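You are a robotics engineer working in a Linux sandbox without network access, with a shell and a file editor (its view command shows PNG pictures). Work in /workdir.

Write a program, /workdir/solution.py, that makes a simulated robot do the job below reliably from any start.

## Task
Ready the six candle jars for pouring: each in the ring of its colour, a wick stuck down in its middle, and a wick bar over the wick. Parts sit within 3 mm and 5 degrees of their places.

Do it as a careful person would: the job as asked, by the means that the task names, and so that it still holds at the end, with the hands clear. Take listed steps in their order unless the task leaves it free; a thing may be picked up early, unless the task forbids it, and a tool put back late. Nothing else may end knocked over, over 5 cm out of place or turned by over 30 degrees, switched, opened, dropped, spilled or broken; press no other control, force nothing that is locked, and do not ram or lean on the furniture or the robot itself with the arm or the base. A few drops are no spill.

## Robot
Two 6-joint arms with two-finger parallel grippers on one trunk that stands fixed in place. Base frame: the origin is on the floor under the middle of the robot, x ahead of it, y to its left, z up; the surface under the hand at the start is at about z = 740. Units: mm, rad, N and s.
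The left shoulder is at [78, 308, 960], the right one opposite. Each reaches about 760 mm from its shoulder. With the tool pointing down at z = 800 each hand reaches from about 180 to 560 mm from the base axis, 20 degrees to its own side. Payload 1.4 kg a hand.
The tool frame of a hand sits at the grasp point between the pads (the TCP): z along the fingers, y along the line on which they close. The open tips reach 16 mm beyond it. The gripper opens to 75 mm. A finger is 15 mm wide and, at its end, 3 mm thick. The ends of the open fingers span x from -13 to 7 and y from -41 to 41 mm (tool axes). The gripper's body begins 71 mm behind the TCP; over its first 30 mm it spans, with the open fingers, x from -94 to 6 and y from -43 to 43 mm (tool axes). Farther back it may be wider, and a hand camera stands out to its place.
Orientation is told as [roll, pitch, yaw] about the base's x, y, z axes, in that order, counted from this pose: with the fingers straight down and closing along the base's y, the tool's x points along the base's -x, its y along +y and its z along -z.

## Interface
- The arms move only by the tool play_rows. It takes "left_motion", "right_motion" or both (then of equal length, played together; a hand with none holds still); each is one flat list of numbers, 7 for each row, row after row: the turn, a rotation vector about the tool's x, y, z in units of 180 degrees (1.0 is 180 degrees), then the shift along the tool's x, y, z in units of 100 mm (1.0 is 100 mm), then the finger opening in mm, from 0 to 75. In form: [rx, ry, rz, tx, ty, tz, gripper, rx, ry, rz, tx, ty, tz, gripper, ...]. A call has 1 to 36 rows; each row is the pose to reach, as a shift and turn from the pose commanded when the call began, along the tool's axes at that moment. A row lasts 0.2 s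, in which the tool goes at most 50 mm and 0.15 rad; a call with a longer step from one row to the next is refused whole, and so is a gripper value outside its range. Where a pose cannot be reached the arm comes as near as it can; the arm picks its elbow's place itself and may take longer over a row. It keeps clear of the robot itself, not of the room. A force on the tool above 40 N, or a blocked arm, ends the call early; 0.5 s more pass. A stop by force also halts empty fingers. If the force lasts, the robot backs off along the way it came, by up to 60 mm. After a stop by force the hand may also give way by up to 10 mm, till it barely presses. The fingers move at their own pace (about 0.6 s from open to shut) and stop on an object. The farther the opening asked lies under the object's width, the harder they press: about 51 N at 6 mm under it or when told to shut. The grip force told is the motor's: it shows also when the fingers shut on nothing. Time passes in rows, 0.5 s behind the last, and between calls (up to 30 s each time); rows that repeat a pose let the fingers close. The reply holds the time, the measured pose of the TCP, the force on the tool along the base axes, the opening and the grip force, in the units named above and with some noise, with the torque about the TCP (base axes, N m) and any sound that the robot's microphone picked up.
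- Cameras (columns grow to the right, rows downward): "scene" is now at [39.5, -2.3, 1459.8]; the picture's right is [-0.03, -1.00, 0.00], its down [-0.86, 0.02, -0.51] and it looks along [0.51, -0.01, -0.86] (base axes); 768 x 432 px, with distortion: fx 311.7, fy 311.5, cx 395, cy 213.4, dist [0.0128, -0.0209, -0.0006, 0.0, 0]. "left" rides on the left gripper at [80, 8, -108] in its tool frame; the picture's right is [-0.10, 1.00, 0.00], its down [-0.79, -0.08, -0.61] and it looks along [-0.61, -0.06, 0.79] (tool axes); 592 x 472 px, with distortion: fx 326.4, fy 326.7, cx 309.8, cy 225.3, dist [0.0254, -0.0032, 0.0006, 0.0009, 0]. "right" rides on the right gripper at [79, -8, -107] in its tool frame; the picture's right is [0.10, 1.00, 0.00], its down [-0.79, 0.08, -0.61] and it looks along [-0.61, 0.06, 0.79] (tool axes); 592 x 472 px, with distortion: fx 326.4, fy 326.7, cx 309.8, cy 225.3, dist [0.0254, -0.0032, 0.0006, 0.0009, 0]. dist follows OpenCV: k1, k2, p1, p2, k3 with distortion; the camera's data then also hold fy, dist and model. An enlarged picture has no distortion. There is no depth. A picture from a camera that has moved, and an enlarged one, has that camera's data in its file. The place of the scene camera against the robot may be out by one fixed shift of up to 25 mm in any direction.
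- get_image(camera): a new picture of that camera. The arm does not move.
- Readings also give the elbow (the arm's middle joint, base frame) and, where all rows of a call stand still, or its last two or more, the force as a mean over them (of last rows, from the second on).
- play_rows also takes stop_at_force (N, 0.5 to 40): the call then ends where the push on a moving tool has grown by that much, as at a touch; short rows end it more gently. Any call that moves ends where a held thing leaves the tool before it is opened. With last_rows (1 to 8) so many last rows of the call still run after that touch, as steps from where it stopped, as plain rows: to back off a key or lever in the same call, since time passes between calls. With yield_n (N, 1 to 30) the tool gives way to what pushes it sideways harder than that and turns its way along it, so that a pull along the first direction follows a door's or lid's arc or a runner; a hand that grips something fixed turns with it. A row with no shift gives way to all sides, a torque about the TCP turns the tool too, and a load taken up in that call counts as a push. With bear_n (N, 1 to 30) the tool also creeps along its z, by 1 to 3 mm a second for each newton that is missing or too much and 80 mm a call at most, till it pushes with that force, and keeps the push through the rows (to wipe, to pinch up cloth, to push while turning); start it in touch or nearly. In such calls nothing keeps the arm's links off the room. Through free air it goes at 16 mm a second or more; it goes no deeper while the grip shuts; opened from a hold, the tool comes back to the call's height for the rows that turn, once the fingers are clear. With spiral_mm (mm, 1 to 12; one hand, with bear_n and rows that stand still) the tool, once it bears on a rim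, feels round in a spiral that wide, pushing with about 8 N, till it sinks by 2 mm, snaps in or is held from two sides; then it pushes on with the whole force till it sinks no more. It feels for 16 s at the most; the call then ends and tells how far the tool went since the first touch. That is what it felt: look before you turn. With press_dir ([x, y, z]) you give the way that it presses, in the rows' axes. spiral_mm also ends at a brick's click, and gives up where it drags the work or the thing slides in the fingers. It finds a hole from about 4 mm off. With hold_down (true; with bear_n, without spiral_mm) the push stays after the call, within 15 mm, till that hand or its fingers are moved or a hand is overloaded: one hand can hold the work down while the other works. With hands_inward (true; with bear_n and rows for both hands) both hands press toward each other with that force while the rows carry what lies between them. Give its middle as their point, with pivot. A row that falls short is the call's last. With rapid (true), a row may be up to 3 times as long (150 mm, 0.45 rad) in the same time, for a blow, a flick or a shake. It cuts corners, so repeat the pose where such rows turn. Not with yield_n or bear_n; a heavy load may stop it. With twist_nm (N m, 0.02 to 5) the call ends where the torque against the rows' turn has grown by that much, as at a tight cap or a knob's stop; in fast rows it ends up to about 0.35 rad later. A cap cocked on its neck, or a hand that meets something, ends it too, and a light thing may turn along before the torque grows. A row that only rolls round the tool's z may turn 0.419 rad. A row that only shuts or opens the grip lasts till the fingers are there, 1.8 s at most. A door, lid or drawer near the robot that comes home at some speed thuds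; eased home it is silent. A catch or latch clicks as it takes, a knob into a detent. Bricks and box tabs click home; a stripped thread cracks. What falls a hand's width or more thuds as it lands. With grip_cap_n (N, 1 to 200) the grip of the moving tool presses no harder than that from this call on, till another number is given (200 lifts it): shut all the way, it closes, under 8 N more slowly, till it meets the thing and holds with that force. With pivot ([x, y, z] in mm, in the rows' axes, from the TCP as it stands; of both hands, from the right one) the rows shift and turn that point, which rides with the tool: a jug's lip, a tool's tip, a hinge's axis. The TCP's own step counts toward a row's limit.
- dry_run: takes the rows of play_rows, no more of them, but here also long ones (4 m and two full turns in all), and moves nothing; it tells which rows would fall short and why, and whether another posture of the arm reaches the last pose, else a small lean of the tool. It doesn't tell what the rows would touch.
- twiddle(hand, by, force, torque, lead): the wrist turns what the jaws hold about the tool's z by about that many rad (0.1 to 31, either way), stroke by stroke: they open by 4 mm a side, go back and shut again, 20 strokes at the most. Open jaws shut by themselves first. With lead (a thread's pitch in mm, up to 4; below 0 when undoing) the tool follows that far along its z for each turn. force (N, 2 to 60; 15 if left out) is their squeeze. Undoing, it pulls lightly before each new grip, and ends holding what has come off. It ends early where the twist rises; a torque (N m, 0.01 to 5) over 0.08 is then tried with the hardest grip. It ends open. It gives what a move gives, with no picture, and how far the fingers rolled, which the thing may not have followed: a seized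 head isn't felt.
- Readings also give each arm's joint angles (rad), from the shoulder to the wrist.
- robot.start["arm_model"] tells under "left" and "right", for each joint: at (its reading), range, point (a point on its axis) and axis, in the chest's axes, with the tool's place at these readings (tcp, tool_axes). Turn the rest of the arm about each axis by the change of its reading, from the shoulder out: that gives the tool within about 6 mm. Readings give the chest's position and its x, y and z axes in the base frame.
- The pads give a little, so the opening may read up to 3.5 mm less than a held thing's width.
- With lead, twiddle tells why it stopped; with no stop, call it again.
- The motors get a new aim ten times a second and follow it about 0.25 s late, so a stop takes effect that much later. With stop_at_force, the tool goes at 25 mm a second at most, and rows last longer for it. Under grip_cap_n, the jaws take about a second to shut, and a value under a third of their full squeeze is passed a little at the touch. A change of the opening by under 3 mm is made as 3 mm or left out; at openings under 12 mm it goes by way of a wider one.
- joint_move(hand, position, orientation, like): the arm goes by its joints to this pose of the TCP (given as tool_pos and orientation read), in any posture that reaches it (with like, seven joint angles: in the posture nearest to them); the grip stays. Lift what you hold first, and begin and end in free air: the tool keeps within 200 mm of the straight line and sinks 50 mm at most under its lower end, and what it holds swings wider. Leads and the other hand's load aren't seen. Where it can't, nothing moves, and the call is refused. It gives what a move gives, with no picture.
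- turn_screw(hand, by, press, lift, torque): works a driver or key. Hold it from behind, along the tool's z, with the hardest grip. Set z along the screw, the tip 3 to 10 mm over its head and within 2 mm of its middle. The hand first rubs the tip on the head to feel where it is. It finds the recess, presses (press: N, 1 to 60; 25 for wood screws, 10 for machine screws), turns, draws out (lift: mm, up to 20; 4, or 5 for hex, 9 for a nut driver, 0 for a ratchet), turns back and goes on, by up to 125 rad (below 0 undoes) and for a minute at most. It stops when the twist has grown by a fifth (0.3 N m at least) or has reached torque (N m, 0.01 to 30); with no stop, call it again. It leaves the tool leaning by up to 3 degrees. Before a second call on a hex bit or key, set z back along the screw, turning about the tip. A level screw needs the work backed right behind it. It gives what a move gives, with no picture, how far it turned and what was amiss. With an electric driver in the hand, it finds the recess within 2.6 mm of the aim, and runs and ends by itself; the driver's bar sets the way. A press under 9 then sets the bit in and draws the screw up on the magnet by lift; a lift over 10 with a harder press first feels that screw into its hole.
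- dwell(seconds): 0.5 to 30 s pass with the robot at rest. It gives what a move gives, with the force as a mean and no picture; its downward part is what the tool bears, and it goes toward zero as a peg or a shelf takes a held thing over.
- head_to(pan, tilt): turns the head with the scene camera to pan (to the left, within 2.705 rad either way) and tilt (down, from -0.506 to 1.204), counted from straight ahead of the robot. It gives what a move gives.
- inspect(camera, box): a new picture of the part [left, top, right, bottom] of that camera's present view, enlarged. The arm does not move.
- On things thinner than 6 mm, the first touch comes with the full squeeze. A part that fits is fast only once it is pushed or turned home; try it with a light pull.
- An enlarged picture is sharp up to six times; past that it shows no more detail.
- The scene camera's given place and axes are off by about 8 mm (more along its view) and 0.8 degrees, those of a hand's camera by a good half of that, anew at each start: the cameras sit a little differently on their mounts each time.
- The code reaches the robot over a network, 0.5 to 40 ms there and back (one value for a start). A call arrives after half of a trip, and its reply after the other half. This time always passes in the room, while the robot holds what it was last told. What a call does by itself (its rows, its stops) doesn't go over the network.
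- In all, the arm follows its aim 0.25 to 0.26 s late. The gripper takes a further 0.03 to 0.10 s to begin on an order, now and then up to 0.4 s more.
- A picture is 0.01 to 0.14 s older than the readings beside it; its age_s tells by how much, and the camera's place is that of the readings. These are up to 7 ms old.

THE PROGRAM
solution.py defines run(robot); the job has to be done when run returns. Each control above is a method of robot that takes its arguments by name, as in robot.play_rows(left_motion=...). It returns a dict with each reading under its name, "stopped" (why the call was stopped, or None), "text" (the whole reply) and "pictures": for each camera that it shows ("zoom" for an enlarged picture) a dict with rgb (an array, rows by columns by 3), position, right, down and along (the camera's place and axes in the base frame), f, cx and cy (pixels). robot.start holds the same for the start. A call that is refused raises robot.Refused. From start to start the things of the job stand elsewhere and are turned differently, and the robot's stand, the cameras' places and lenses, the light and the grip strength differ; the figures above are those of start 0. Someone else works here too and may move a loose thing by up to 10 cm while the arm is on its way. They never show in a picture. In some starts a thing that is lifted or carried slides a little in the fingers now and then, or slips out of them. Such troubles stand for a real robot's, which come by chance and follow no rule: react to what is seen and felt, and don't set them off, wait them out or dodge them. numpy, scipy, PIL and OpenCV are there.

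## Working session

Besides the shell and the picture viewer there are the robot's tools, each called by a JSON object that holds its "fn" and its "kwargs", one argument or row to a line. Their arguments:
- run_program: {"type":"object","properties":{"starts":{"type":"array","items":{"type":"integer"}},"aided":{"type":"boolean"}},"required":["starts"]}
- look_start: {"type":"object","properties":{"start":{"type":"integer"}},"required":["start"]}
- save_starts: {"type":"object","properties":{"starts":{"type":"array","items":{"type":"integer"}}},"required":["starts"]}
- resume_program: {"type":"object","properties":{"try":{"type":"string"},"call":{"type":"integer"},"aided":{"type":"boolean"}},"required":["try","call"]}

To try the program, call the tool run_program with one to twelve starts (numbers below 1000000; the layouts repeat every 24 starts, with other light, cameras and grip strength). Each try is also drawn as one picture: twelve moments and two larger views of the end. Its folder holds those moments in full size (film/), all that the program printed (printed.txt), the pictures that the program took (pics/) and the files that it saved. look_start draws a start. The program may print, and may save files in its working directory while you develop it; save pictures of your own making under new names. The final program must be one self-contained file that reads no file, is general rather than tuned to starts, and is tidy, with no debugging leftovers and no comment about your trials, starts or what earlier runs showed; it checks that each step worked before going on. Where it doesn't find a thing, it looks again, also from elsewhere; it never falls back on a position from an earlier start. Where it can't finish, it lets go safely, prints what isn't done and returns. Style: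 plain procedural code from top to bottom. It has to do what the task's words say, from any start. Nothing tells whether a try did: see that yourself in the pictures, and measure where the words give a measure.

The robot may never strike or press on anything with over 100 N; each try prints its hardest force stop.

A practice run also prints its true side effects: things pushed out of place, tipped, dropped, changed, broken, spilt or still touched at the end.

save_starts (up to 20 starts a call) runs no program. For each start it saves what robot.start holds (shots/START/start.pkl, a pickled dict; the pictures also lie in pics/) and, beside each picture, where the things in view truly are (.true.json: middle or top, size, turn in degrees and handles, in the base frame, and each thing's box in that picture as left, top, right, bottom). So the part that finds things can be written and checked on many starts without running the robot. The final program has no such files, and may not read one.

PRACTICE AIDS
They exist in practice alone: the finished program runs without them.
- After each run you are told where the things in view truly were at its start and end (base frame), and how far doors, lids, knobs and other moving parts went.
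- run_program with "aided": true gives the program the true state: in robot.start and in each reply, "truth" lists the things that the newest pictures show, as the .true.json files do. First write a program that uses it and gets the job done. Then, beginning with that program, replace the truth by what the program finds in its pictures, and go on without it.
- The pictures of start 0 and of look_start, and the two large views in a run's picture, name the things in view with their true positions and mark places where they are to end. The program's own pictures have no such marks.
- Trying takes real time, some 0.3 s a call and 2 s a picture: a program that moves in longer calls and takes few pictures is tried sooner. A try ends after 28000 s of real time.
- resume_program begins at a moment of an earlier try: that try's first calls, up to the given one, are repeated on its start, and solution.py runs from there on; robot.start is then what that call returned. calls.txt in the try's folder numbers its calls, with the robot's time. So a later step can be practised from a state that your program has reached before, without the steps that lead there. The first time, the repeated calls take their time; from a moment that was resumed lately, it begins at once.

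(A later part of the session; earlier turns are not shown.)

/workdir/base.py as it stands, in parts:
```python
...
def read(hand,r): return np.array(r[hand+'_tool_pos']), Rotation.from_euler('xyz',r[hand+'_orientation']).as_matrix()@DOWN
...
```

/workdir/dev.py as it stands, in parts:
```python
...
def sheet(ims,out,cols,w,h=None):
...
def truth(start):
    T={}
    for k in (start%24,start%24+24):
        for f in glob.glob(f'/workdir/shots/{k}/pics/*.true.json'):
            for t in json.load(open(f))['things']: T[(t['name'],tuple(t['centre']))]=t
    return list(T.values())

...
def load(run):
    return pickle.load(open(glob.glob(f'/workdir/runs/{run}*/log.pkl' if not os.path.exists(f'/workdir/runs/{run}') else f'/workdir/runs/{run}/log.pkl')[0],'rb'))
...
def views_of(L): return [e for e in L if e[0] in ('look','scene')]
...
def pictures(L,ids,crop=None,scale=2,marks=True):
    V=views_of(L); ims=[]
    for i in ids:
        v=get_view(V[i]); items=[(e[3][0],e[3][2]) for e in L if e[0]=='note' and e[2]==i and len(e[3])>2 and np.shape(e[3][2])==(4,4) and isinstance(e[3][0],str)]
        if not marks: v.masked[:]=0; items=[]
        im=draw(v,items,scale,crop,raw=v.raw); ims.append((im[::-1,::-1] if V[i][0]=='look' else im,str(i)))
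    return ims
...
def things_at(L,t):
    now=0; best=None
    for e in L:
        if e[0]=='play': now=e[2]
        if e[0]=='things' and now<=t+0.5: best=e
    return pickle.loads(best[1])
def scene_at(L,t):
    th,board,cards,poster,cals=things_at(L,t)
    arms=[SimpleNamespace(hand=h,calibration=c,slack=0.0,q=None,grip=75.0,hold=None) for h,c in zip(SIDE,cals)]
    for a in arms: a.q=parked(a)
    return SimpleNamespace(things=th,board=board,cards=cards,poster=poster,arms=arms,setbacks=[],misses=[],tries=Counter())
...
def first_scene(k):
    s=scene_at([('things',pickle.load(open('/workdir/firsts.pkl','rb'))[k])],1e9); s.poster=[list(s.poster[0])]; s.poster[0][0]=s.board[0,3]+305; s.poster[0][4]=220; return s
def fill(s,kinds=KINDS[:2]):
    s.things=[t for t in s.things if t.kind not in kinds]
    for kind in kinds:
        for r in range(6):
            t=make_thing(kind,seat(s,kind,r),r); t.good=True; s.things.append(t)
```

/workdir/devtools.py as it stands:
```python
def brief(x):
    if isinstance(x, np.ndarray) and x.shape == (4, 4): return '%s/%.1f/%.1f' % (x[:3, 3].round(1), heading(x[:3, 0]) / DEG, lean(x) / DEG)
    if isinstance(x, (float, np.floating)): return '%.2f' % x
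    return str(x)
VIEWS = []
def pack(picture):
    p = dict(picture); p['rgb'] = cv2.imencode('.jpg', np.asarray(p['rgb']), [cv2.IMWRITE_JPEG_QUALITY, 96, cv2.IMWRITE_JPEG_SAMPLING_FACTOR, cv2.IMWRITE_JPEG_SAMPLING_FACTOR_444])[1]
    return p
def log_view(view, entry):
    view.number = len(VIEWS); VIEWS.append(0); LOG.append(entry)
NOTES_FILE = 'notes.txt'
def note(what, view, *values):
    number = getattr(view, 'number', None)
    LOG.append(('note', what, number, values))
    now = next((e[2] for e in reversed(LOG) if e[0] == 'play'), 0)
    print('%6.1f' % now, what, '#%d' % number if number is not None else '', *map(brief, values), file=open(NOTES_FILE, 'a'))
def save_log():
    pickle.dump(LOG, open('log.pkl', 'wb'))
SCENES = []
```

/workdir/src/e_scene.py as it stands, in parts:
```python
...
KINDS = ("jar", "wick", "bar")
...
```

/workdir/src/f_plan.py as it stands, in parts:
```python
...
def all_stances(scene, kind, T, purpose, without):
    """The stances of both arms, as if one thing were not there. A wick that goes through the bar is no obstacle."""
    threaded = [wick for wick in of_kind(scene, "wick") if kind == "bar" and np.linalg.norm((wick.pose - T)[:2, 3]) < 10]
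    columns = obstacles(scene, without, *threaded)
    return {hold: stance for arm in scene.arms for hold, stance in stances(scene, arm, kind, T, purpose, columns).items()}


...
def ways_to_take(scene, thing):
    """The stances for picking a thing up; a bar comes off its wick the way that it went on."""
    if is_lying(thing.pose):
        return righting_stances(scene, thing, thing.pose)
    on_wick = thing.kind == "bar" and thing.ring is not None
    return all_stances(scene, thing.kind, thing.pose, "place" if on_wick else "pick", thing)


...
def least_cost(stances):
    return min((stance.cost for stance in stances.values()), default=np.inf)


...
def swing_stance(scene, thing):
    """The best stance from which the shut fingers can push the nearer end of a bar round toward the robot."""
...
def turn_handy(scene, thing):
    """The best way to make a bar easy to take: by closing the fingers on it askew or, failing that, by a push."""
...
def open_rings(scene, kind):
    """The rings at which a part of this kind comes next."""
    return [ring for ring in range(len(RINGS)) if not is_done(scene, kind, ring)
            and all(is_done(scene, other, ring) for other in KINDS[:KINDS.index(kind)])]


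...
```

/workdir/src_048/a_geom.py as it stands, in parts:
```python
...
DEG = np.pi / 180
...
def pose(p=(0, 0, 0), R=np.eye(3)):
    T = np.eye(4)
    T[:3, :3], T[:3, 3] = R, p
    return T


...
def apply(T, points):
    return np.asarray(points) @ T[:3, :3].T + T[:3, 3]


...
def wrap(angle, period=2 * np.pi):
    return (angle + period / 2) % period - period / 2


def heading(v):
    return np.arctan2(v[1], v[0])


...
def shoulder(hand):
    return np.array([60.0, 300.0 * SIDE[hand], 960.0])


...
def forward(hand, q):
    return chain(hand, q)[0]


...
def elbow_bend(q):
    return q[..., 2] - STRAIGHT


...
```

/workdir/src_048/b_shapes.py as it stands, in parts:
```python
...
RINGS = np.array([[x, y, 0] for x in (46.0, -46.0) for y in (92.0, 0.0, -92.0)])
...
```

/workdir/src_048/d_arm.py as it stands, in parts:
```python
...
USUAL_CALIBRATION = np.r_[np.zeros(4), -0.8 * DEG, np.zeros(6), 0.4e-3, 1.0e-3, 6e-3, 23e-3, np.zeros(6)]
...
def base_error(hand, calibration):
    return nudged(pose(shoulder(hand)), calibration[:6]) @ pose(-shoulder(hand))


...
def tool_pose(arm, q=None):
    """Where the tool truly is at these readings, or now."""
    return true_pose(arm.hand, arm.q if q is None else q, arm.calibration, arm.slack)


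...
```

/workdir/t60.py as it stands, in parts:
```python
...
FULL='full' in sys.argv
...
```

```bash
cd /workdir && awk '$1>=289 && $1<=356' runs/049_start0/notes.txt | grep -av "seat\|measure" | cut -c1-170; python3 - <<'E'
from dev import *
L=load('049_start0'); V=views_of(L)
sheet(pictures(L,[53,72,73,76,80,78]),'v/a.png',3,592,472)
E
```

```text
 289.9 board #69 board [ 525.6 -114.4  760. ]/0.9/0.0 [ 525.7 -114.4  760. ]/0.9/0.0 0.98 256
 289.9 SURVEY  [5, 6, 6] 49 s
 289.9 MOVE  jar [ 288.3 -230.7  740. ]/23.5/0.0 1 right 2.27 [ 288.3 -230.7  782. ]/-113.1/155.0 [ 571.6 -113.7  794. ]/-160.0/155.0
 297.1 pick #72 jar [ 288.3 -230.7  740. ]/23.5/0.0 [ 287.1 -231.2  739.8]/23.5/0.0 0.53
 302.7 reached  [-0.09 -0.08 -0.66]
 304.3 grip  jar [17.18  0.   37.71] 53.10
 309.7 held #73 jar [ 573.1 -114.3  799.5]/20.0/0.1 [ 568.7 -116.2  801. ]/20.0/2.4 0.67 90
 309.7 held #73 jar [ 573.1 -114.3  799.5]/20.0/0.1 [ 568.5 -116.3  801.2]/20.0/2.4 0.67 91
 309.7 board #73 board [ 525.6 -114.4  760. ]/0.9/0.0 [ 525.6 -114.8  760.6]/0.9/0.0 0.99 86
 312.8 held #74 jar [ 570.6 -114.5  766.4]/19.7/0.2 [ 570.3 -114.8  766.6]/19.7/0.1 0.71 90
 312.8 held #74 jar [ 570.6 -114.5  766.4]/19.7/0.2 [ 570.3 -114.8  766.6]/19.7/0.1 0.71 90
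 312.8 board #74 board [ 525.6 -114.4  760. ]/0.9/0.0 [ 525.4 -114.7  760.7]/0.9/0.1 1.00 99
 315.8 aimed  0.87 [3.41 0.9  9.75]
 317.1 sunk  [ 1.55 -0.04  2.49] 0.40
 318.1 down  [1.55 0.97 8.06] 0.53
 319.4 held #75 jar [ 572.  -114.4  768. ]/19.9/0.2 [ 571.7 -114.1  768.2]/19.9/0.5 0.70 87
 319.4 held #75 jar [ 572.  -114.4  768. ]/19.9/0.2 [ 571.7 -114.2  768.3]/19.9/0.4 0.71 87
 319.4 board #75 board [ 525.6 -114.4  760. ]/0.9/0.0 [ 525.5 -114.5  761.7]/1.0/0.2 0.99 94
 324.0 aimed  1.16 [3.81 1.42 8.99]
 325.4 sunk  [1.75 0.12 2.04] 0.38
 326.1 down  [1.51 0.85 7.52] 0.22
 327.4 held #76 jar [ 568.5 -114.1  765.3]/20.1/0.6 [ 568.7 -114.5  764.9]/20.1/0.7 0.72 89
 327.4 held #76 jar [ 568.5 -114.1  765.3]/20.1/0.6 [ 568.8 -114.5  764.8]/20.1/0.7 0.72 89
 327.4 board #76 board [ 525.6 -114.4  760. ]/0.9/0.0 [ 525.4 -114.5  761.5]/1.0/0.2 0.99 94
 331.7 aimed  0.31 [2.31 0.78 6.01]
 332.9 sunk  [2.24 0.79 4.61] 0.36
 333.6 down  [1.54 0.48 7.23] 0.10
 333.6 SETBACK  the jar does not go into its ring
 342.9 aimed  0.50 [ 2.02  6.07 13.33]
 344.3 sunk  [0.59 2.32 2.23] 0.31
 352.0 board #77 board [ 525.6 -114.4  760. ]/0.9/0.0 [ 525.7 -114.4  760. ]/0.9/0.0 0.98 256
 352.0 SURVEY  [5, 6, 6] 54 s
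 352.0 MOVE  jar [313.1 155.7 740. ]/60.9/0.0 1 right 1.58 [313.1 155.7 782. ]/-119.0/155.0 [ 571.6 -113.7  794. ]/-145.0/155.0
```

View /workdir/v/a.png

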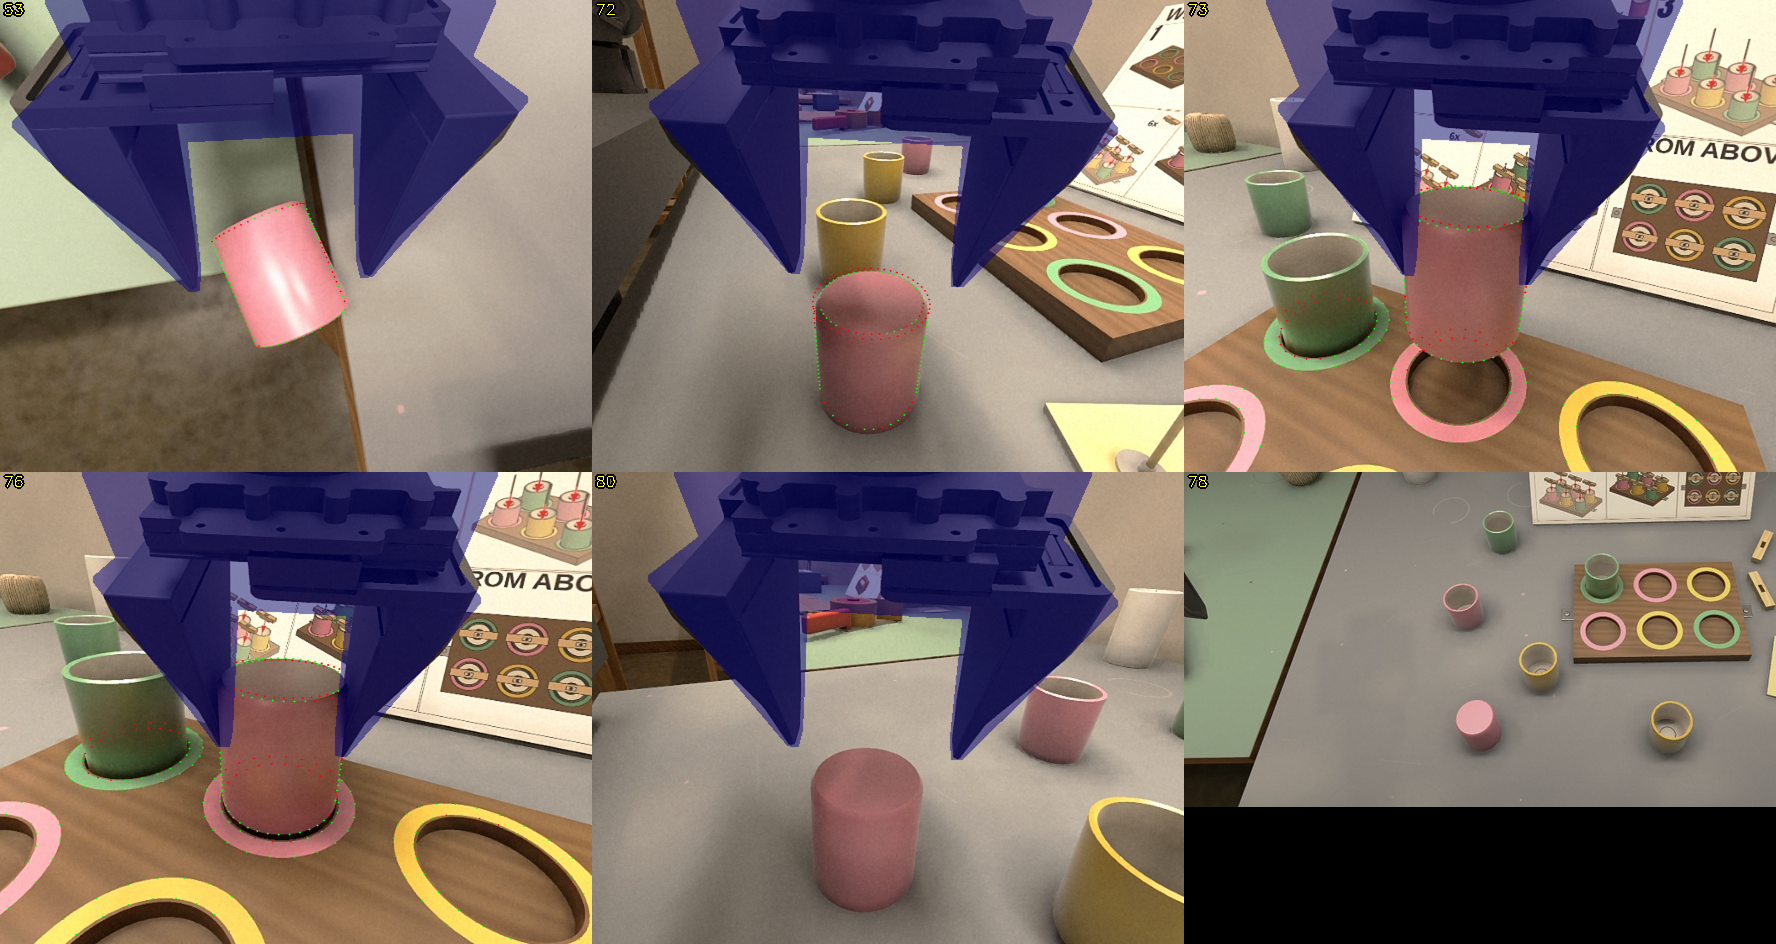

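```bash
cd /workdir && for r in runs/041_* runs/045_* runs/049_*; do grep -a SETBACK $r/notes.txt | sed 's/  */ /g' | cut -c1-88 | awk -v r=${r#runs/} '{t=$1; $1="";$2=""; print r, int(t), $0}' | grep -v "not where it was"; done | sed 's/_start/ /; s/stopped in row//; s/(the readings.*//' | cut -c1-90 | awk '{printf "%s | ", $0} END{print ""}'
```

```text
041 14 172    11 (left hand): the arm was blocked; the commanded pose is | 041 14 220    2 (left hand): the force on the tool passed its limit at 4 | 041 14 253   the jar is not seen in its ring | 041 14 431   the fingers do not get down to the jar | 041 15 180    11 (right hand): the arm was blocked; the commanded pose i | 041 15 233    11 (left hand): the arm was blocked; the commanded pose is | 041 15 285    11 (left hand): the arm was blocked; the commanded pose is | 041 16 421    11 (right hand): the arm was blocked; the commanded pose i | 041 18 296    2 (right hand): the force on the tool passed its limit at | 041 21 411    11 (right hand): the arm was blocked; the commanded pose i | 041 3 433    11 (right hand): the arm was blocked; the commanded pose i | 041 7 170    11 (right hand): the arm was blocked; the commanded pose i | 041 7 220    11 (right hand): the arm was blocked; the commanded pose i | 041 7 274    11 (right hand): the arm was blocked; the commanded pose i | 045 22 458    9 (right hand): the arm was blocked; the commanded pose is | 049 0 333   the jar does not go into its ring | 049 1 1194   the wick is not seen in the hand | 049 1 1224   the jar is not seen at its place | 049 1 1237   the jar is not seen at its place | 049 1 2427   the wick is not seen in its jar | 049 1 2476   the fingers do not hold the wick | 049 1 2545   the wick is not seen in its jar | 049 13 1619   the wick is not seen at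 its place | 049 16 1022   the wick is not seen in its jar | 049 16 1272   the bar does not go over the wick | 049 18 1615   the wick is not seen in its jar | 049 20 461    6 (right hand): the held thing left the tool; the commande | 049 20 1214   the bar does not go over the wick | 049 20 1392   the bar does not go over the wick | 049 20 1660    15 (right hand): the arm was blocked; the commanded pose i | 049 20 1717    15 (right hand): the arm was blocked (forearm on something | 049 20 1970   the wick is not seen at its place | 049 4 360    4 (left hand): the held thing left the tool; the commanded | 049 4 1618   a move was refused: row 2 steps farther than a row can; nothing moved | 049 7 1285    12 (right hand): the force on the tool passed its limit at | 049 7 1851   the fingers do not hold the wick | 049 9 1551   the wick is not seen at its place | 
```

```bash
cd /workdir && python3 summ.py 049_start20 1150 2800 | grep -v "^.... press" | cut -c1-150
```

```text
== 049_start20
1182 006 bar(290,-110)>0 r c19 t41 #249-250  !the bar does not go over the wick
1280 006 bar(290,-69)>0 l c24 t41 #264-267  0.75
1325 005 bar(537,-30)>0 l c37 t41 #271-273  0.20
1359 005 bar(608,-458)>1 r c12 t41 #277-278  !the bar does not go over the wick
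1454 005 bar(288,-71)>1 r c15 t27 #292-295  0.31
1501 004 bar(432,-445)>2 r c9 t26 #299-302  0.30
1546 003 bar(534,-352)>3 r c3 t25 #306-309  0.28
1590 002 bar(453,-521)>4 r c3 t15 #313-316  0.17
1631 search bar #320-330 
1656 001 bar(370,-708)>5 r c4 t25   !stopped in row 15 (right hand): the arm was bloc
1668 search bar #335-359 
1712 001 bar(426,-708)>5 r c5 t33   !stopped in row 15 (right hand): the arm was bloc
1975 001 doubt wick 4 #422-422  0.07
```

```bash
cd /workdir && python3 summ.py 049_start20 100 480 | cut -c1-130; awk '($1>=1190 && $1<=1216) || ($1>=1375 && $1<=1394)' runs/049_start20/notes.txt | grep -av "seat\|board" | cut -c1-150; python3 - <<'E'
from dev import *
L=load('049_start20'); V=views_of(L)
print([(t['centre'],t['yaw']) for t in [e for e in L if e[0]=='start truth'][0][1] if 'bar' in t['name']])
sheet(pictures(L,[250,278,319,318]),'v/a.png',2,700,472)
E
```

```text
== 049_start20
 146 566 bar(635,-278)>pinch r c12 t40 #53-53 
 176 666 jar(361,414)>(290,270) l c1 t39 #58-58 
 214 666 bar(646,-284)>(280,-117) r c13 t46 #62-62 
 246 666 jar(526,101)>0 l c3 t40 #66-69  0.27
 282 566 jar(291,268)>1 r c5 t46 #73-76  0.15
 323 466 jar(309,82)>2 r c1 t25 #80-83  0.28
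 361 366 jar(724,167)>3 l c23 t62 #87-90  0.73
 410 266 jar(449,-31)>3 r c1 t25 #94-97  0.51
 444 266 jar(446,-31)>3 r c1 t25 #101-101  !stopped in row 6 (right hand): the held thing le
 469 366 jar(445,-30)>3 l c1 t25 #105-108  0.23
1191.6 pick #249 bar [ 290.1 -110.7  740. ]/39.0/0.0 [ 290.5 -110.7  738.7]/39.3/0.0 0.93
1196.7 reached  [1.52 0.95 0.34]
1197.9 grip  bar [11.08  0.   16.59] 16.10
1205.0 held #250 bar [521.2 -31.1 851. ]/89.5/10.1 [521.3 -30.9 851.1]/89.2/10.2 0.98 58
1205.0 held #250 bar [521.2 -31.1 851. ]/89.5/10.1 [521.3 -30.9 851.1]/89.2/10.2 0.98 58
1205.0 measure #250 wick 0 None [ 1.14 -0.88  0.  ] 0.00 0.00
1210.6 aimed  0.95 [ 2.36  0.7  10.24]
1211.7 sunk  [ 2.74  0.77 -1.49] 9.72
1214.9 SETBACK  the bar does not go over the wick
1382.0 held #278 bar [ 517.8 -125.5  849.2]/89.5/7.1 [ 517.8 -126.2  848.9]/89.4/7.4 0.93 58
1382.0 held #278 bar [ 517.8 -125.5  849.2]/89.5/7.1 [ 517.8 -126.4  849. ]/89.4/7.4 0.93 58
1382.0 measure #278 wick 1 None [-0.32  0.01  0.  ] 0.00 0.00
1389.2 aimed  0.98 [0.97 0.48 8.39]
1390.6 sunk  [-0.59  0.14 -3.79] 6.32
1392.7 SETBACK  the bar does not go over the wick
[([663.0, -265.0, 747.0], -83.0), ([563.0, -340.0, 747.0], -15.0), ([461.0, -434.0, 747.0], -2.0), ([482.0, -509.0, 747.0], 13.0)]
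```

View /workdir/v/a.png

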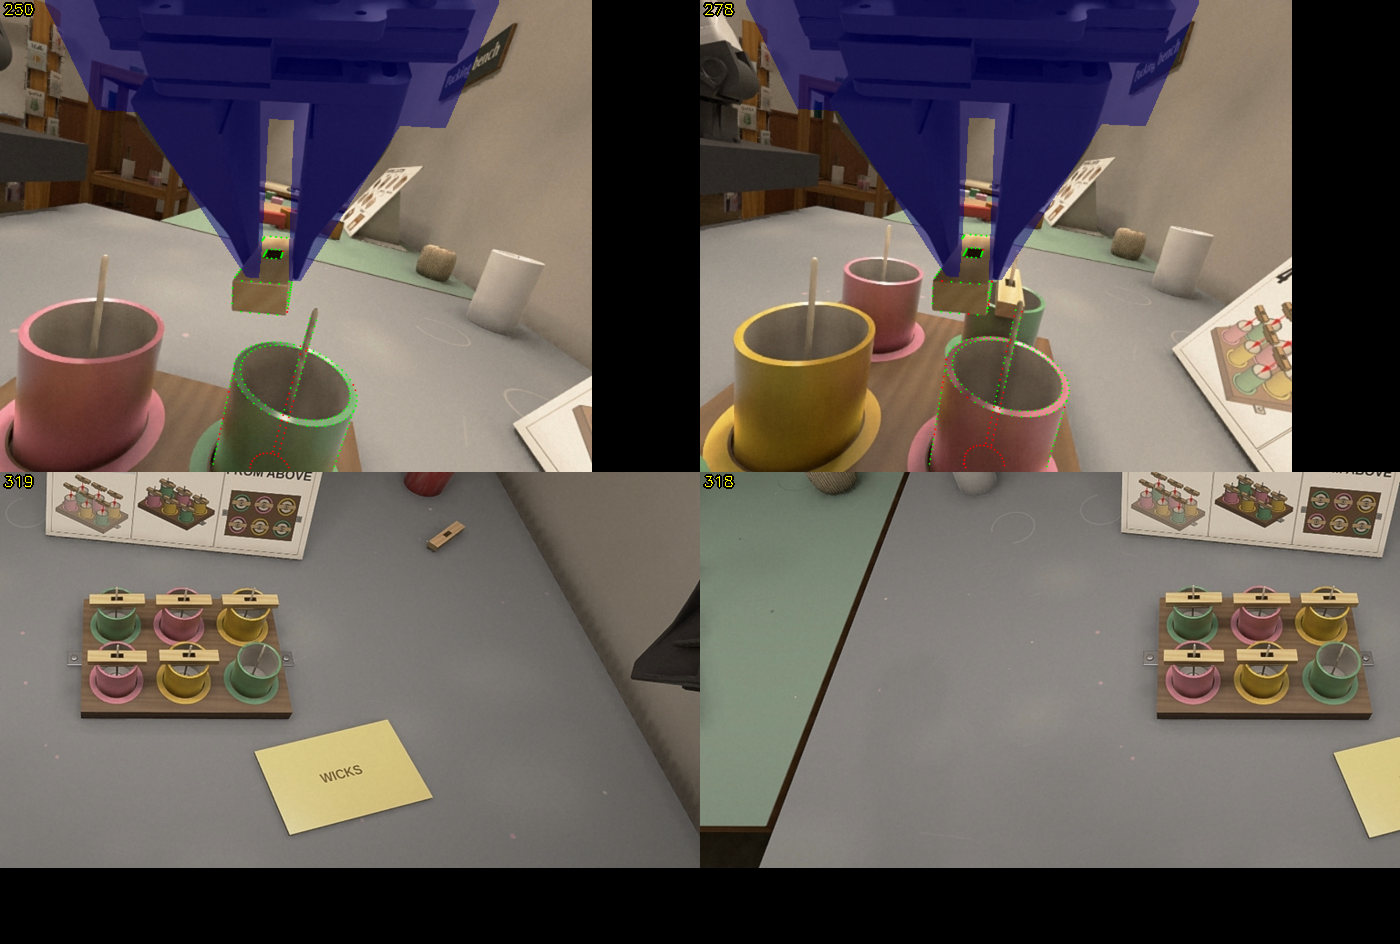

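```bash
cd /workdir && python3 - <<'E'
from dev import *
L=load('049_start20')
for t in (120,250,600,1182,1590,1660):
    print(t,[brief(x.pose) for x in things_at(L,t)[0] if x.kind=='bar' and x.ring is None])
print([(t['centre'],t['yaw']) for t in truth(20) if 'bar' in t['name']])
print(things_at(L,1590)[3], things_at(L,1590)[1][:3,3])
last=None
for e in L:
    if e[0]=='play' and (1205<e[2]<1216 or 1389<e[2]<1394):
        T=forward(e[1],e[4]); print(e[2],e[1],T[:3,3].round(1),(forward(e[1],e[3])-T)[:3,3].round(1),e[5],round(elbow_bend(e[4])/DEG))
E
```

```text
Traceback (most recent call last):
  File "<stdin>", line 4, in <module>
  File "/workdir/dev.py", line 67, in things_at
    return pickle.loads(best[1])
                        ~~~~^^^
TypeError: 'NoneType' object is not subscriptable
```

```bash
cd /workdir && python3 - <<'E'
from dev import *
L=load('049_start20')
for t in (150,250,600,1183,1591,1660):
    print(t,[tuple(x.pose[:2,3].round().astype(int).tolist()) for x in things_at(L,t)[0] if x.kind=='bar' and x.ring is None])
print([(t['centre'],t['yaw']) for t in truth(20) if 'bar' in t['name']])
print(np.array(things_at(L,1591)[3]), things_at(L,1591)[1][:3,3])
last=None
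for e in L:
    if e[0]=='play' and (1205<e[2]<1216 or 1389<e[2]<1394):
        T=forward(e[1],e[4]); print(e[2],e[1],T[:3,3].round(1),(forward(e[1],e[3])-T)[:3,3].round(1),e[5],round(elbow_bend(e[4])/DEG))
E
```

```text
150 [(535, -352), (636, -278), (726, -576), (432, -446), (453, -521), (608, -459)]
250 [(534, -352), (726, -576), (290, -111), (453, -521), (432, -446), (608, -459)]
600 [(535, -352), (290, -111), (726, -576), (453, -521), (432, -446), (608, -459)]
1183 [(534, -352), (290, -111), (726, -576), (453, -521), (432, -446), (608, -459)]
1591 [(453, -521), (726, -576)]
1660 [(726, -576)]
[([663.0, -265.0, 747.0], -83.0), ([563.0, -340.0, 747.0], -15.0), ([461.0, -434.0, 747.0], -2.0), ([482.0, -509.0, 747.0], 13.0)]
[[ 808.23 -140.2    -0.16  100.    219.95    0.      0.   1100.  ]] [ 493.02 -122.65  760.  ]
1210.6 right [573.7 -24.8 864.1] [-0.  -0.4 -4.8] [-3.8 -1.  -0.9] 21
1211.7 right [573.7 -23.8 852.7] [-2.9 -1.2 -8.9] [2.5 1.6 2.4] 20
1214.9 right [573.1 -22.5 838.5] [-1.   1.2 -4.5] [ 5.7  1.6 -0.8] 30
1389.2 right [ 568.6 -114.5  864.1] [ 0.1 -0.8 -2. ] [-2.6 -0.8 -0.5] 28
1390.6 right [ 567.1 -114.6  852.3] [-2.2  0.4 -7.6] [-5.4 -1.5  0.5] 28
1392.7 right [ 571.2 -114.5  838.1] [-1.1  0.1 -4.5] [0.1 0.4 0.2] 35
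```

```bash
cd /workdir && cat t60.py; python3 - <<'E'
from dev import *
s=first_scene(20); print(s.board[:3,3],[brief(x.pose) for x in s.things if x.kind=='bar'])
L=load('049_start20'); s=scene_at(L,1660); b=[x for x in s.things if x.ring is None][0]; print(brief(b.pose),s.arms[1].calibration[:6])
print(len(ways_to_take(s,b)),len(all_stances(s,'bar',b.pose,'turn',b)),swing_stance(s,b))
for k in range(24):
    s=first_scene(k); out=[]
    for t in s.things:
        r=min(np.linalg.norm((t.pose[:3,3]-apply(base_error(a.hand,a.calibration),shoulder(a.hand)))[:2]) for a in s.arms)
        if r>660: out.append('%s %d'%(t.kind,r))
    print(k,out,end='; ')
E
```

```text
from dev import *
from multiprocessing import Pool
def plan(k):
    s=first_scene(k); out=[]; t0=time.process_time()
    if not FULL: fill(s)
    for n in range(40):
        m=(preparing_move(s) if open_rings(s,'jar') else None) or next(filter(None,(next_move(s,kk) for kk in KINDS)),None)
        if m is None: break
        t=m.thing; arm=m.pick.arm; arm.q=parked(arm); arm.grip=m.pick.opening
        tl=round(np.arccos(-m.pick.tool[2,2])/DEG); bend=elbow_bend(joints_for(arm,m.pick.tool))/DEG
        if m.place is None: out.append('TURN:%d/t%do%db%d'%(m.pick.cost,tl,m.pick.hold[2] if m.pick.hold else -1,bend)); t.pose=m.pick.part; s.setbacks.append(m.pick.tool); continue
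        roll=lean(m.place.part)/DEG
        if m.ring is None: out.append('%s-%s:%d/t%do%db%d'%(t.kind[0],arm.hand[0],m.pick.cost,tl,m.pick.hold[2],bend))
        else: out.append('%s%s%s:%d+%d%s'%(t.kind[0],m.ring,arm.hand[0],m.pick.cost,m.place.cost,'r%d'%round(roll) if roll>1 else ''))
        if m.ring is None: t.pose=m.place.part
        else: t.pose,t.ring,t.good=seat(s,t.kind,m.ring),m.ring,True
    return '%d %.0fs %d %s'%(k,time.process_time()-t0,sum(bool(t.good) for t in s.things),' '.join(out))
FULL='full' in sys.argv
ks=[int(a) for a in sys.argv[1:] if a.isdigit()] or range(24)
with Pool(2) as p:
    for line in p.imap(plan,ks): print(line)
[ 519.45 -109.73  760.  ] ['[ 560.5 -339.6  740. ]/164.5/0.0', '[ 751.4 -563.6  740. ]/127.2/0.0', '[ 479.2 -508.3  740. ]/12.9/0.0', '[ 661.5 -265.7  740. ]/96.9/0.0', '[ 458.1 -433.   740. ]/-2.2/0.0', '[ 634.3 -446.3  740. ]/174.4/0.0']
[ 725.6 -576.4  740. ]/127.5/0.0 [-49.25 -13.95   1.04  -0.    -0.    -0.01]
0 0 None
0 ['bar 660']; 1 ['bar 668']; 2 ['jar 667']; 3 ['jar 665']; 4 ['jar 671', 'bar 684']; 5 ['bar 661']; 6 ['jar 676']; 7 ['jar 660', 'bar 664']; 8 ['jar 683', 'bar 688']; 9 []; 10 ['bar 697']; 11 []; 12 ['jar 713', 'bar 662']; 13 []; 14 ['jar 691']; 15 ['jar 670', 'bar 689']; 16 ['jar 687', 'bar 696']; 17 ['bar 665']; 18 []; 19 ['jar 665', 'bar 711']; 20 ['jar 700', 'bar 739']; 21 []; 22 ['jar 674', 'bar 668']; 23 []; 
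```

```bash
cd /workdir && cat > t74.py <<'E'
from dev import *
out=[]
for f in sorted(glob.glob('runs/04[159]_start*/log.pkl')):
    L=pickle.load(open(f,'rb')); th,board,cards,poster,cals=pickle.loads([e for e in L if e[0]=='things'][0][1])
    tr=[t for e in L if e[0]=='look' and e[7] for t in e[7] if 'board' in t['name'] or 'tray' in t['name']]
    if not tr:
        ends=[e for e in L if e[0]=='end truth']
        if not ends: continue
        c=[t['centre'] for t in ends[0][1] if t['name']=='candle jar' and t['centre'][2]==782]
        R=apply(board,RINGS); d=np.median([min((R-x)[:,:2],key=np.linalg.norm) for x in c],axis=0)
    else: d=board[:2,3]-tr[0]['centre'][:2]
    out.append((f,d,cals,board))
    print(f[5:-8],d.round(),'L',(cals[0][:2]-d).round(),cals[0][2].round(),(cals[0][3:11]/DEG).round(1)[[1,3,4,5]],'R',(cals[1][:2]-d).round(),cals[1][2].round(),(cals[1][3:11]/DEG).round(1)[[1,3,4,5]])
pickle.dump(out,open('cals.pkl','wb'))
E
python3 t74.py | tail -24
```

```text
Traceback (most recent call last):
  File "/workdir/t74.py", line 4, in <module>
    L=pickle.load(open(f,'rb')); th,board,cards,poster,cals=pickle.loads([e for e in L if e[0]=='things'][0][1])
                                                                         ~~~~~~~~~~~~~~~~~~~~~~~~~~~~~~~~^^^
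IndexError: list index out of range
```

```bash
cd /workdir && sed -i 's/04\[159\]_start/04[59]_start/' t74.py && python3 t74.py | tail -24
```

```text
Traceback (most recent call last):
  File "/workdir/t74.py", line 4, in <module>
    L=pickle.load(open(f,'rb')); th,board,cards,poster,cals=pickle.loads([e for e in L if e[0]=='things'][0][1])
                                                                         ~~~~~~~~~~~~~~~~~~~~~~~~~~~~~~~~^^^
IndexError: list index out of range
```

```bash
cd /workdir && python3 - <<'E'
s=open('t74.py').read()
s=s.replace("L=pickle.load(open(f,'rb')); th,","L=pickle.load(open(f,'rb'))\n    if not [e for e in L if e[0]=='things']: print(f,'none'); continue\n    th,")
open('t74.py','w').write(s)
E
python3 t74.py | tail -24
```

```text
runs/045_start0/log.pkl none
runs/045_start1/log.pkl none
runs/045_start10/log.pkl none
runs/045_start11/log.pkl none
runs/045_start12/log.pkl none
runs/045_start17/log.pkl none
runs/045_start19/log.pkl none
runs/045_start2/log.pkl none
runs/045_start22/log.pkl none
runs/045_start23/log.pkl none
runs/045_start3/log.pkl none
runs/045_start5/log.pkl none
049_start0 [ 6. -4.] L [ 1. -6.] -3.0 [-0.8  0.2 -0.6  1.5] R [ 0. -5.] 3.0 [-1.   0.2  0.6 -1.4]
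049_start1 [-5. -1.] L [16.  9.] -4.0 [-0.8  0.6 -0.4  3.8] R [1. 1.] -1.0 [-0.9  0.3  0.1  1. ]
049_start13 [10. 30.] L [-11.  -5.] 1.0 [-1.2  0.5 -0.3 -2.8] R [-3.  6.] 1.0 [-1.   0.2  0.5 -0.9]
049_start14 [-3. 12.] L [-8. -0.] 3.0 [-0.7  0.4  0.1 -2. ] R [ 5. -1.] -0.0 [-1.   0.3  0.2  0.4]
049_start16 [26.  9.] L [ 17. -18.] -6.0 [-1.   0.4  0.2  6.3] R [  9. -14.] 1.0 [-1.1  0.7  0.   0.3]
049_start17 [23. -4.] L [-4.  2.] -1.0 [-1.1  0.6 -0.3 -0.9] R [-5.  4.] 2.0 [-0.8  0.2  0.4 -1.4]
049_start18 [-17.  16.] L [13. -1.] -1.0 [-0.9  0.2  0.   2.2] R [ 9. -1.] 1.0 [-1.   0.6  0.5  2. ]
049_start20 [-27. -12.] L [-10.   3.] 1.0 [-0.7  0.3 -0.4 -2.6] R [-22.  -2.] 1.0 [-0.2 -0.4 -0.6 -4.4]
049_start22 [-22.   3.] L [-5. -6.] 1.0 [-0.5 -0.3  0.1 -0.8] R [ 9. -2.] -2.0 [-0.5 -0.1 -0.2  1.7]
049_start4 [ 10. -18.] L [11.  5.] 0.0 [-0.4  0.1 -0.2  1.2] R [-9.  7.] 1.0 [-0.1 -0.4 -0.1 -1.4]
049_start7 [26. -9.] L [2. 1.] 1.0 [-1.3  0.7  0.3 -0.5] R [20.  5.] -5.0 [-1.1  0.3 -0.6  5.6]
049_start9 [22. -9.] L [-16.  -6.] 1.0 [-0.5 -0.1 -0.1 -3.5] R [15. -4.] -2.0 [-0.7  0.2  0.   3.5]
```

```bash
cd /workdir && cat > t75.py <<'E'
from dev import *
from multiprocessing import Pool
def margins(k):
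    out=[]; s=first_scene(k)
    tr=truth(k); off=np.median([min(((t.pose[:2,3]-x['centre'][:2]) for x in tr if 'wick' in x['name'] and 'tab' in x['name']),key=np.linalg.norm) for t in s.things if t.kind=='wick'],axis=0)
    for t in s.things:
        r=min(np.linalg.norm(t.pose[:2,3]-off-shoulder(a.hand)[:2]) for a in s.arms)
        if r<675: continue
        res=[]
        for dx in range(10,-51,-10):
            for a in s.arms: a.calibration=USUAL_CALIBRATION.copy(); a.calibration[:2]=off+[dx,0]; a.calibration[8]=dx/4.2*DEG
            c=least_cost(ways_to_take(s,t)); h=turn_handy(s,t) if t.kind=='bar' else None
            res.append(('%d'%c if c<np.inf else '-')+('/%s%d'%('T' if h.pick.opening else 'S',h.cost) if h else ''))
        out.append('%d %s r%d a%d: %s'%(k,t.kind,r,wrap(heading(t.pose[:3,0])-heading(t.pose[:3,3]-shoulder('right')),np.pi)/DEG if t.kind=='bar' else 0,' '.join(res)))
    return out
with Pool(2) as p:
    for o in p.imap(margins,range(24)):
        for l in o: print(l)
E
python3 t75.py
```

```text
4 jar r675 a0: 5 7 10 18 21 38 -
4 bar r689 a26: 11/T15 15/T20 21/T30 30/T45 39/T53 -/T78 -
8 jar r682 a0: 8 10 11 13 22 - -
8 bar r687 a39: 30/T15 41/T20 -/T33 -/T42 -/T63 - -
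10 bar r695 a5: -/T44 -/T55 -/T68 -/T111 - - -
12 jar r715 a0: 10 16 31 - - - -
14 jar r690 a0: 13 17 25 35 - - -
15 bar r689 a-19: 12/T17 17/T24 24/T34 29/T54 31/T63 42/T92 -
16 jar r683 a0: - - - - - - -
16 bar r692 a35: 34/T18 -/T25 -/T31 -/T43 -/T52 -/T75 -
19 bar r715 a0: - - - - - - -
20 jar r702 a0: 9 11 20 - - - -
20 bar r742 a-31: -/T62 -/T89 - - - - -
```

```bash
cd /workdir && python3 - <<'E'
s=open('t60.py').read()
s=s.replace("    if not FULL: fill(s)","""    if DX is not None:
        tr=truth(k); off=np.median([min(((t.pose[:2,3]-x['centre'][:2]) for x in tr if 'tab' in x['name']),key=np.linalg.norm) for t in s.things if t.kind=='wick'],axis=0)
        for a in s.arms: a.calibration=USUAL_CALIBRATION.copy(); a.calibration[:2]=off+[DX,0]; a.calibration[8]=DX/4.2*DEG
    if not FULL: fill(s)""")
s=s.replace("FULL='full' in sys.argv","FULL='full' in sys.argv; DX=next((float(a[3:]) for a in sys.argv if a.startswith('dx=')),None); BRIEF='brief' in sys.argv")
s=s.replace("    return '%d %.0fs","""    if BRIEF: return '%d:%d%s'%(k,sum(bool(t.good) for t in s.things),''.join(' [%s %s]'%(t.kind,t.pose[:2,3].round()) for t in s.things if not t.good and t.kind==next(kk for kk in KINDS if open_rings(s,kk))))+''.join(' %s%s'%(kk,open_rings(s,kk)) for kk in KINDS if open_rings(s,kk))
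    return '%d %.0fs""")
open('t60.py','w').write(s)
E
time python3 t60.py full dx=-22 brief | tr '\n' ';'
```

```text
0:18;1:18;2:18;3:18;4:17 [bar [ 718. -491.]] bar[0];5:18;6:18;7:18;8:18;9:18;10:18;11:18;12:12 [jar [767. 401.]] jar[4, 5];13:18;14:18;15:18;16:15 [jar [746. 252.]] jar[5];17:18;18:18;19:17 [bar [ 768. -231.]] bar[5];20:17 [bar [ 751. -564.]] bar[5];21:18;22:18;23:18;
real	5m38.404s
user	11m5.667s
sys	0m0.199s
```

```bash
cd /workdir && python3 - <<'E'
from dev import *
L=load('049_start20'); s=scene_at(L,1183); a=s.arms[1]
for e in L:
    if e[0]=='play' and (1204<e[2]<1217 or 1389<e[2]<1394):
        T=tool_pose(a,e[4]); print(e[2],T[:3,3].round(1),e[4].round(3),((e[3]-e[4])*1e3).round(),e[5], [l[:90] for l in e[8]['text'].splitlines() if 'reach' in l or 'short' in l])
print(a.calibration.round(3))
E
grep -a "confirm\|SEARCH" runs/049_start20/notes.txt | tail -8 | cut -c1-140; python3 - <<'E'
from dev import *
L=load('049_start20')
E
```

```text
1205.0 [518.4 -34.5 870.6] [ 0.42  0.97 -0.63 -0.72  0.53  1.07] [ -1.   8.   2. -22.   9.   4.] [-4.7  0.   1.1] []
1210.6 [542.1 -33.9 875.5] [ 0.4   1.13 -0.97 -0.55  0.55  1.09] [-3.  9.  1. -3. 11.  8.] [-3.8 -1.  -0.9] []
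1211.7 [542.2 -32.8 863.8] [ 0.4   1.16 -0.99 -0.55  0.55  1.09] [ -0.   4.  24. -11.   1.  -1.] [2.5 1.6 2.4] []
1214.9 [541.5 -31.5 850.2] [ 0.41  1.1  -0.8  -0.7   0.55  1.09] [ -0.   5.   9. -11.  11.   5.] [ 5.7  1.6 -0.8] []
1389.2 [ 538.8 -125.6  873.5] [ 0.24  1.05 -0.84 -0.42  0.59  1.28] [  1.  -5.  16. -13.  -7.   0.] [-2.6 -0.8 -0.5] []
1390.6 [ 537.5 -125.7  861.4] [ 0.24  1.07 -0.84 -0.43  0.59  1.28] [  0.  23. -15.  13.   5.   1.] [-5.4 -1.5  0.5] []
1392.7 [ 541.5 -125.9  847.9] [ 0.23  1.05 -0.72 -0.55  0.61  1.28] [ -4.  -1.  23. -20.  14.   1.] [0.1 0.4 0.2] []
[-49.25 -13.95   1.03  -0.    -0.    -0.01  -0.01  -0.01  -0.08   0.04   0.01   0.     0.     0.01   0.02  -3.6   -2.52   1.99   0.     0.     0.  ]
1690.6 SEARCH #356 bar
1690.6 SEARCH #357 bar
1700.1 SEARCH #358 bar
1705.5 SEARCH #359 bar
1725.1 confirm #363 bar [ 725.6 -576.5  740. ]/127.6/0.0 [ 724.9 -576.6  740. ]/127.2/0.0 0.90 0.84
1975.2 confirm #420 bar [400.3 -20.2 760. ]/89.3/0.0 None None 0.61
1975.2 confirm #421 bar [ 725.6 -576.5  740. ]/127.6/0.0 [ 724.9 -576.6  740. ]/127.2/0.0 0.91 0.81
1994.9 confirm #426 bar [ 725.6 -576.5  740. ]/127.6/0.0 [ 724.9 -576.6  740. ]/127.2/0.0 0.90 0.80
```

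```bash
cd /workdir && python3 summ.py 049_start7 1100 2800 | cut -c1-190; awk '$1>=1270 && $1<=1300' runs/049_start7/notes.txt | grep -av "seat\|board\|measure" | cut -c1-200
```

```text
== 049_start7
1100 005 bar(647,-336)>1 r c5 t25 #239-242  0.16
1146 004 bar(571,-544)>2 r c5 t25 #246-249  0.74
1193 003 bar(593,-212)>2 r c7 t15 #253-255  0.24
1225 003 bar(650,-555)>3 r c9 t40 #259-262  0.12
1267 002 bar(679,-253)>4 r c19 t40 #266-266  !the bar is not where it was !stopped in row 12 (right hand): the force on the
1295 002 bar(679,-254)>4 r c21 t40 #273-276  1.39
1353 001 bar(500,-115)>4 r c3 t5 #280-282  0.18
1383 001 bar(739,-424)>(366,-72) r c25 t51 #286-286 
1424 001 bar(366,-70)>5 r c2 t5 #290-293  0.44
1485 press 0 t32 b54 #300-303  (9N d0.29 p4) wick0.48 bar0.18
1504 press 1 t25 b56 #304-319  (10N d0.41 p6) (8N d1.04 p2) (8N d0.81 p7) (7N d1.58 p6) (7N d0.74 p2) wick0.38 bar0.71
1572 press 2 t25 b66 #320-323  (10N d0.36 p-3) wick0.64 bar0.26
1593 press 3 t25 b70 #324-330  (8N d0.54 p2) (8N d0.05 p-2) wick0.43 bar0.26
1625 press 4 t4 b53 #331-340  (9N d0.51 p-0) (8N d0.71 p-0) (9N d0.39 p3) wick0.14 bar0.29
1671 press 5 t4 b66 #341-341  (8N d0.14 p-3) wick0.17 bar0.36
1677 000 doubt wick 1 #345-345  1.55
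1693 000 bar(589,-118)>(366,-72) r c7 t15 #349-349 
1734 001 wick(587,-119)>1 r c2 t25 #353-356  0.17
1798 press 1 t25 b55 #363-373  (9N d1.43 p4) (9N d0.85 p-1) (8N d1.95 p3) (10N d1.64 p1) !the fingers do not hold the wick
1855 001 doubt wick 1 #377-377  0.07
1869 001 doubt wick 1 #381-381  0.37
1905 press 1 t25 b54 #388-388  (9N d0.25 p9) wick0.18
1912 001 bar(369,-68)>1 r c6 t16 #392-395  0.29
1957 000 doubt wick 1 #399-399  0.36
2001 press 1 t25 b54 #406-418  (9N d0.42 p6) (9N d0.85 p5) (8N d0.71 p7) (9N d0.48 p4) (10N d1.28 p0) wick0.57 bar0.84
2056 000 bar(589,-119)>1 r c21 t33 #422-424  0.24
2116 press 1 t40 b81 #431-443  (10N d1.73 p4) (10N d0.45 p2) (9N d0.41 p0) (8N d0.84 p2) (9N d0.09 p3) wick0.48 bar0.43
2172 000 doubt wick 1 #447-447  0.76
1280.7 pick #266 bar [ 679.8 -253.6  740. ]/67.2/0.0 None None
1280.7 SETBACK  the bar is not where it was
1295.4 perch #267 0.94 0.90 0.90
1295.4 perch #267 0.90 0.81 0.83
1295.4 perch #267 0.88 0.75 0.74
1295.4 perch #267 0.96 0.92 0.91
1295.4 confirm #270 bar [451.9 -16.7 760. ]/89.3/0.0 None None 0.65
1295.4 confirm #271 bar [446.5 -16.8 760. ]/89.5/0.0 None None 0.62
1295.4 confirm #272 bar [ 679.8 -253.6  740. ]/67.3/0.0 [ 679.5 -254.1  740. ]/67.2/0.0 1.00 0.94
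1295.4 SURVEY  [0, 0, 2] 189 s
1295.4 MOVE  bar [ 679.5 -254.1  740. ]/67.2/0.0 4 right 21.88 [ 671.7 -272.6  759.5]/-112.8/140.0 [ 499.6 -138.9  827.5]/-90.3/140.0
```

```bash
cd /workdir && python3 - <<'E'
from dev import *
rows=pickle.load(open('rows049.pkl','rb'))
for x in rows:
    if x['run']=='049_start7' and x['ring']==1: print(int(x['t']),x['bar'],x['hand'][0],round(x['tilt']),x['drift'],'off',x['off'].round(1),(x['dq1']+x['dq2']).round()[1:5],'%.1f'%x['felt'],x['w'][1][:4],x['w'][3][:4])
L=load('049_start7')
sheet(pictures(L,[266,273,372,373]),'v/a.png',4,450,360)
print(np.array(things_at(L,1267)[3]),things_at(L,1267)[1][:3,3])
for e in L:
    if e[0]=='play' and 1267<e[2]<1296: print(e[2],e[1],forward(e[1],e[4])[:3,3].round(),((e[3]-e[4])*1e3).round(),e[5])
E
```

```text
835 False r 25 [-0.99  0.16 -0.08] off [ 0.9 -0.   1.2] [ 5.  6. -1. -0.] 7.8 [ 566. -110.  802.    0.] [ 565. -110.  802.    0.]
846 False r 25 [-0.64 -0.11 -0.27] off [ 0.1 -0.1  0.5] [ 6.  4.  0. -0.] 9.9 [ 565. -110.  802.    0.] [ 565. -110.  802.    0.]
858 False r 25 [ 0.21 -0.3  -0.41] off [-0.3 -0.1  1.1] [ 7.  3.  1. -1.] 7.3 [ 565. -110.  802.    0.] [ 564. -110.  802.    0.]
1504 True r 25 [ 0.35  0.22 -0.27] off [2.5 0.6 3.4] [7. 0. 2. 1.] 9.9 [ 564. -110.  802.    0.] [ 564. -110.  802.    0.]
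1515 True r 25 [ 0.63  0.83 -0.41] off [-1.  -0.5 -1.3] [ 8. -0.  1.  0.] 8.2 [ 564. -110.  802.    0.] [ 564. -111.  802.    0.]
1528 True r 25 [ 0.69  0.42 -0.85] off [0.2 0.5 0.8] [ 6.  5. -6.  2.] 8.3 [ 564. -111.  802.    0.] [ 564. -111.  802.    0.]
1541 True r 25 [-1.44 -0.65 -0.81] off [0.2 0.6 0.7] [ 7.  3.  7. -0.] 6.9 [ 564. -111.  802.    0.] [ 562. -111.  802.    0.]
1553 True r 25 [-0.59 -0.44 -0.7 ] off [ 0.5 -0.1  1.6] [5. 6. 1. 2.] 7.4 [ 562. -111.  802.    0.] [ 561. -112.  802.    0.]
1798 False r 25 [-1.34 -0.5   0.05] off [ 0.6 -0.5  3.1] [ 7.  3.  4. -1.] 9.0 [ 565. -111.  802.    0.] [ 564. -111.  802.    0.]
1814 False r 25 [0.83 0.14 0.17] off [ 1.6 -1.2  2.4] [ 9. -3. -2.  0.] 9.1 [ 564. -111.  802.    0.] [ 565. -111.  802.    0.]
1827 False r 25 [-1.94 -0.21 -0.28] off [-0.5 -0.3  2.5] [ 7.  1.  7. -2.] 8.3 [ 565. -111.  802.    0.] [ 562. -112.  802.    0.]
1838 False r 25 [-1.62  0.3  -0.17] off [ 0.4 -0.5  1.6] [ 2. 11. -2.  2.] 9.5 [ 562. -112.  802.    0.] [ 561. -112.  802.    0.]
1905 False r 25 [-0.24 -0.07  0.39] off [1.9 0.6 3.3] [ 7.  2. -0.  1.] 9.4 [ 561. -113.  802.    0.] [ 561. -111.  802.    0.]
2001 True r 25 [-0.42 -0.01 -0.58] off [0.7 0.4 0.6] [ 7.  0.  5. -0.] 8.6 [ 563. -111.  802.    3.] [ 562. -111.  802.    3.]
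2012 True r 25 [ 0.84 -0.11 -0.35] off [-0.1  0.   0.8] [7. 0. 4. 1.] 8.6 [ 562. -111.  802.    3.] [ 562. -111.  802.    3.]
2023 True r 25 [-0.68 -0.2  -1.42] off [0.1 0.4 0.1] [ 3. 12. -4.  1.] 7.9 [ 562. -111.  802.    3.] [ 561. -111.  802.    3.]
2038 True r 25 [-0.38  0.3  -1.06] off [2.3 1.1 4. ] [6. 3. 2. 2.] 8.7 [ 561. -111.  802.    3.] [ 560. -109.  802.    2.]
2049 True r 25 [-1.15 -0.56 -1.27] off [-0.1  0.4  4.1] [ 4.  9. -1.  3.] 9.7 [ 560. -109.  802.    2.] [ 560. -110.  802.    2.]
2116 True r 40 [-1.71  0.27 -1.62] off [ 1.7 -0.1  1.9] [ 7.  4. -3.  2.] 9.7 [ 562. -110.  803.    5.] [ 563. -110.  803.    5.]
2128 True r 40 [-0.17  0.42 -0.82] off [1.6 0.4 2.7] [ 7.  3.  3. -1.] 9.7 [ 563. -110.  803.    5.] [ 562. -111.  803.    5.]
2140 True r 40 [-0.37 -0.17 -0.81] off [2.3 0.1 3.5] [ 7.  2.  5. -0.] 8.8 [ 562. -111.  803.    5.] [ 561. -112.  803.    5.]
2152 True r 40 [-0.81 -0.19 -0.54] off [ 1.7 -0.1  4.5] [7. 0. 9. 2.] 8.1 [ 561. -112.  803.    5.] [ 560. -113.  803.    5.]
2165 True r 40 [ 0.05 -0.07 -0.47] off [ 1.3 -0.2  4.6] [6. 5. 0. 0.] 8.8 [ 560. -113.  803.    5.] [ 560. -113.  803.    5.]
[[ 846.36  -63.15    0.03  100.    219.89    0.      0.   1100.  ]] [ 545.71 -119.09  760.  ]
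1267.6 right [ 264. -353. 1123.] [  6. -13.  11.   4. -17. -16.] [1.1 0.2 1.4]
1280.7 right [ 651. -249.  810.] [  3.  24. -20.   3.  16.  11.] [-8.5  0.3  1.3]
1283.0 right [ 653. -249.  808.] [  2.  17. -14.   6.  13.   7.] [-10.3   0.3   1. ]
1285.8 right [ 639. -250.  800.] [   0.  -53. -126.   97.    5.    8.] [15.5 -2.1 -0.8]
1294.5 right [ 276. -353. 1126.] [  9. -11.  15.   2. -19. -22.] [ 1.7 -1.2  3.7]
1295.4 right [ 263. -354. 1125.] [  6.  -7.  12.   6. -11. -20.] [ 1.3 -0.7  3. ]
```

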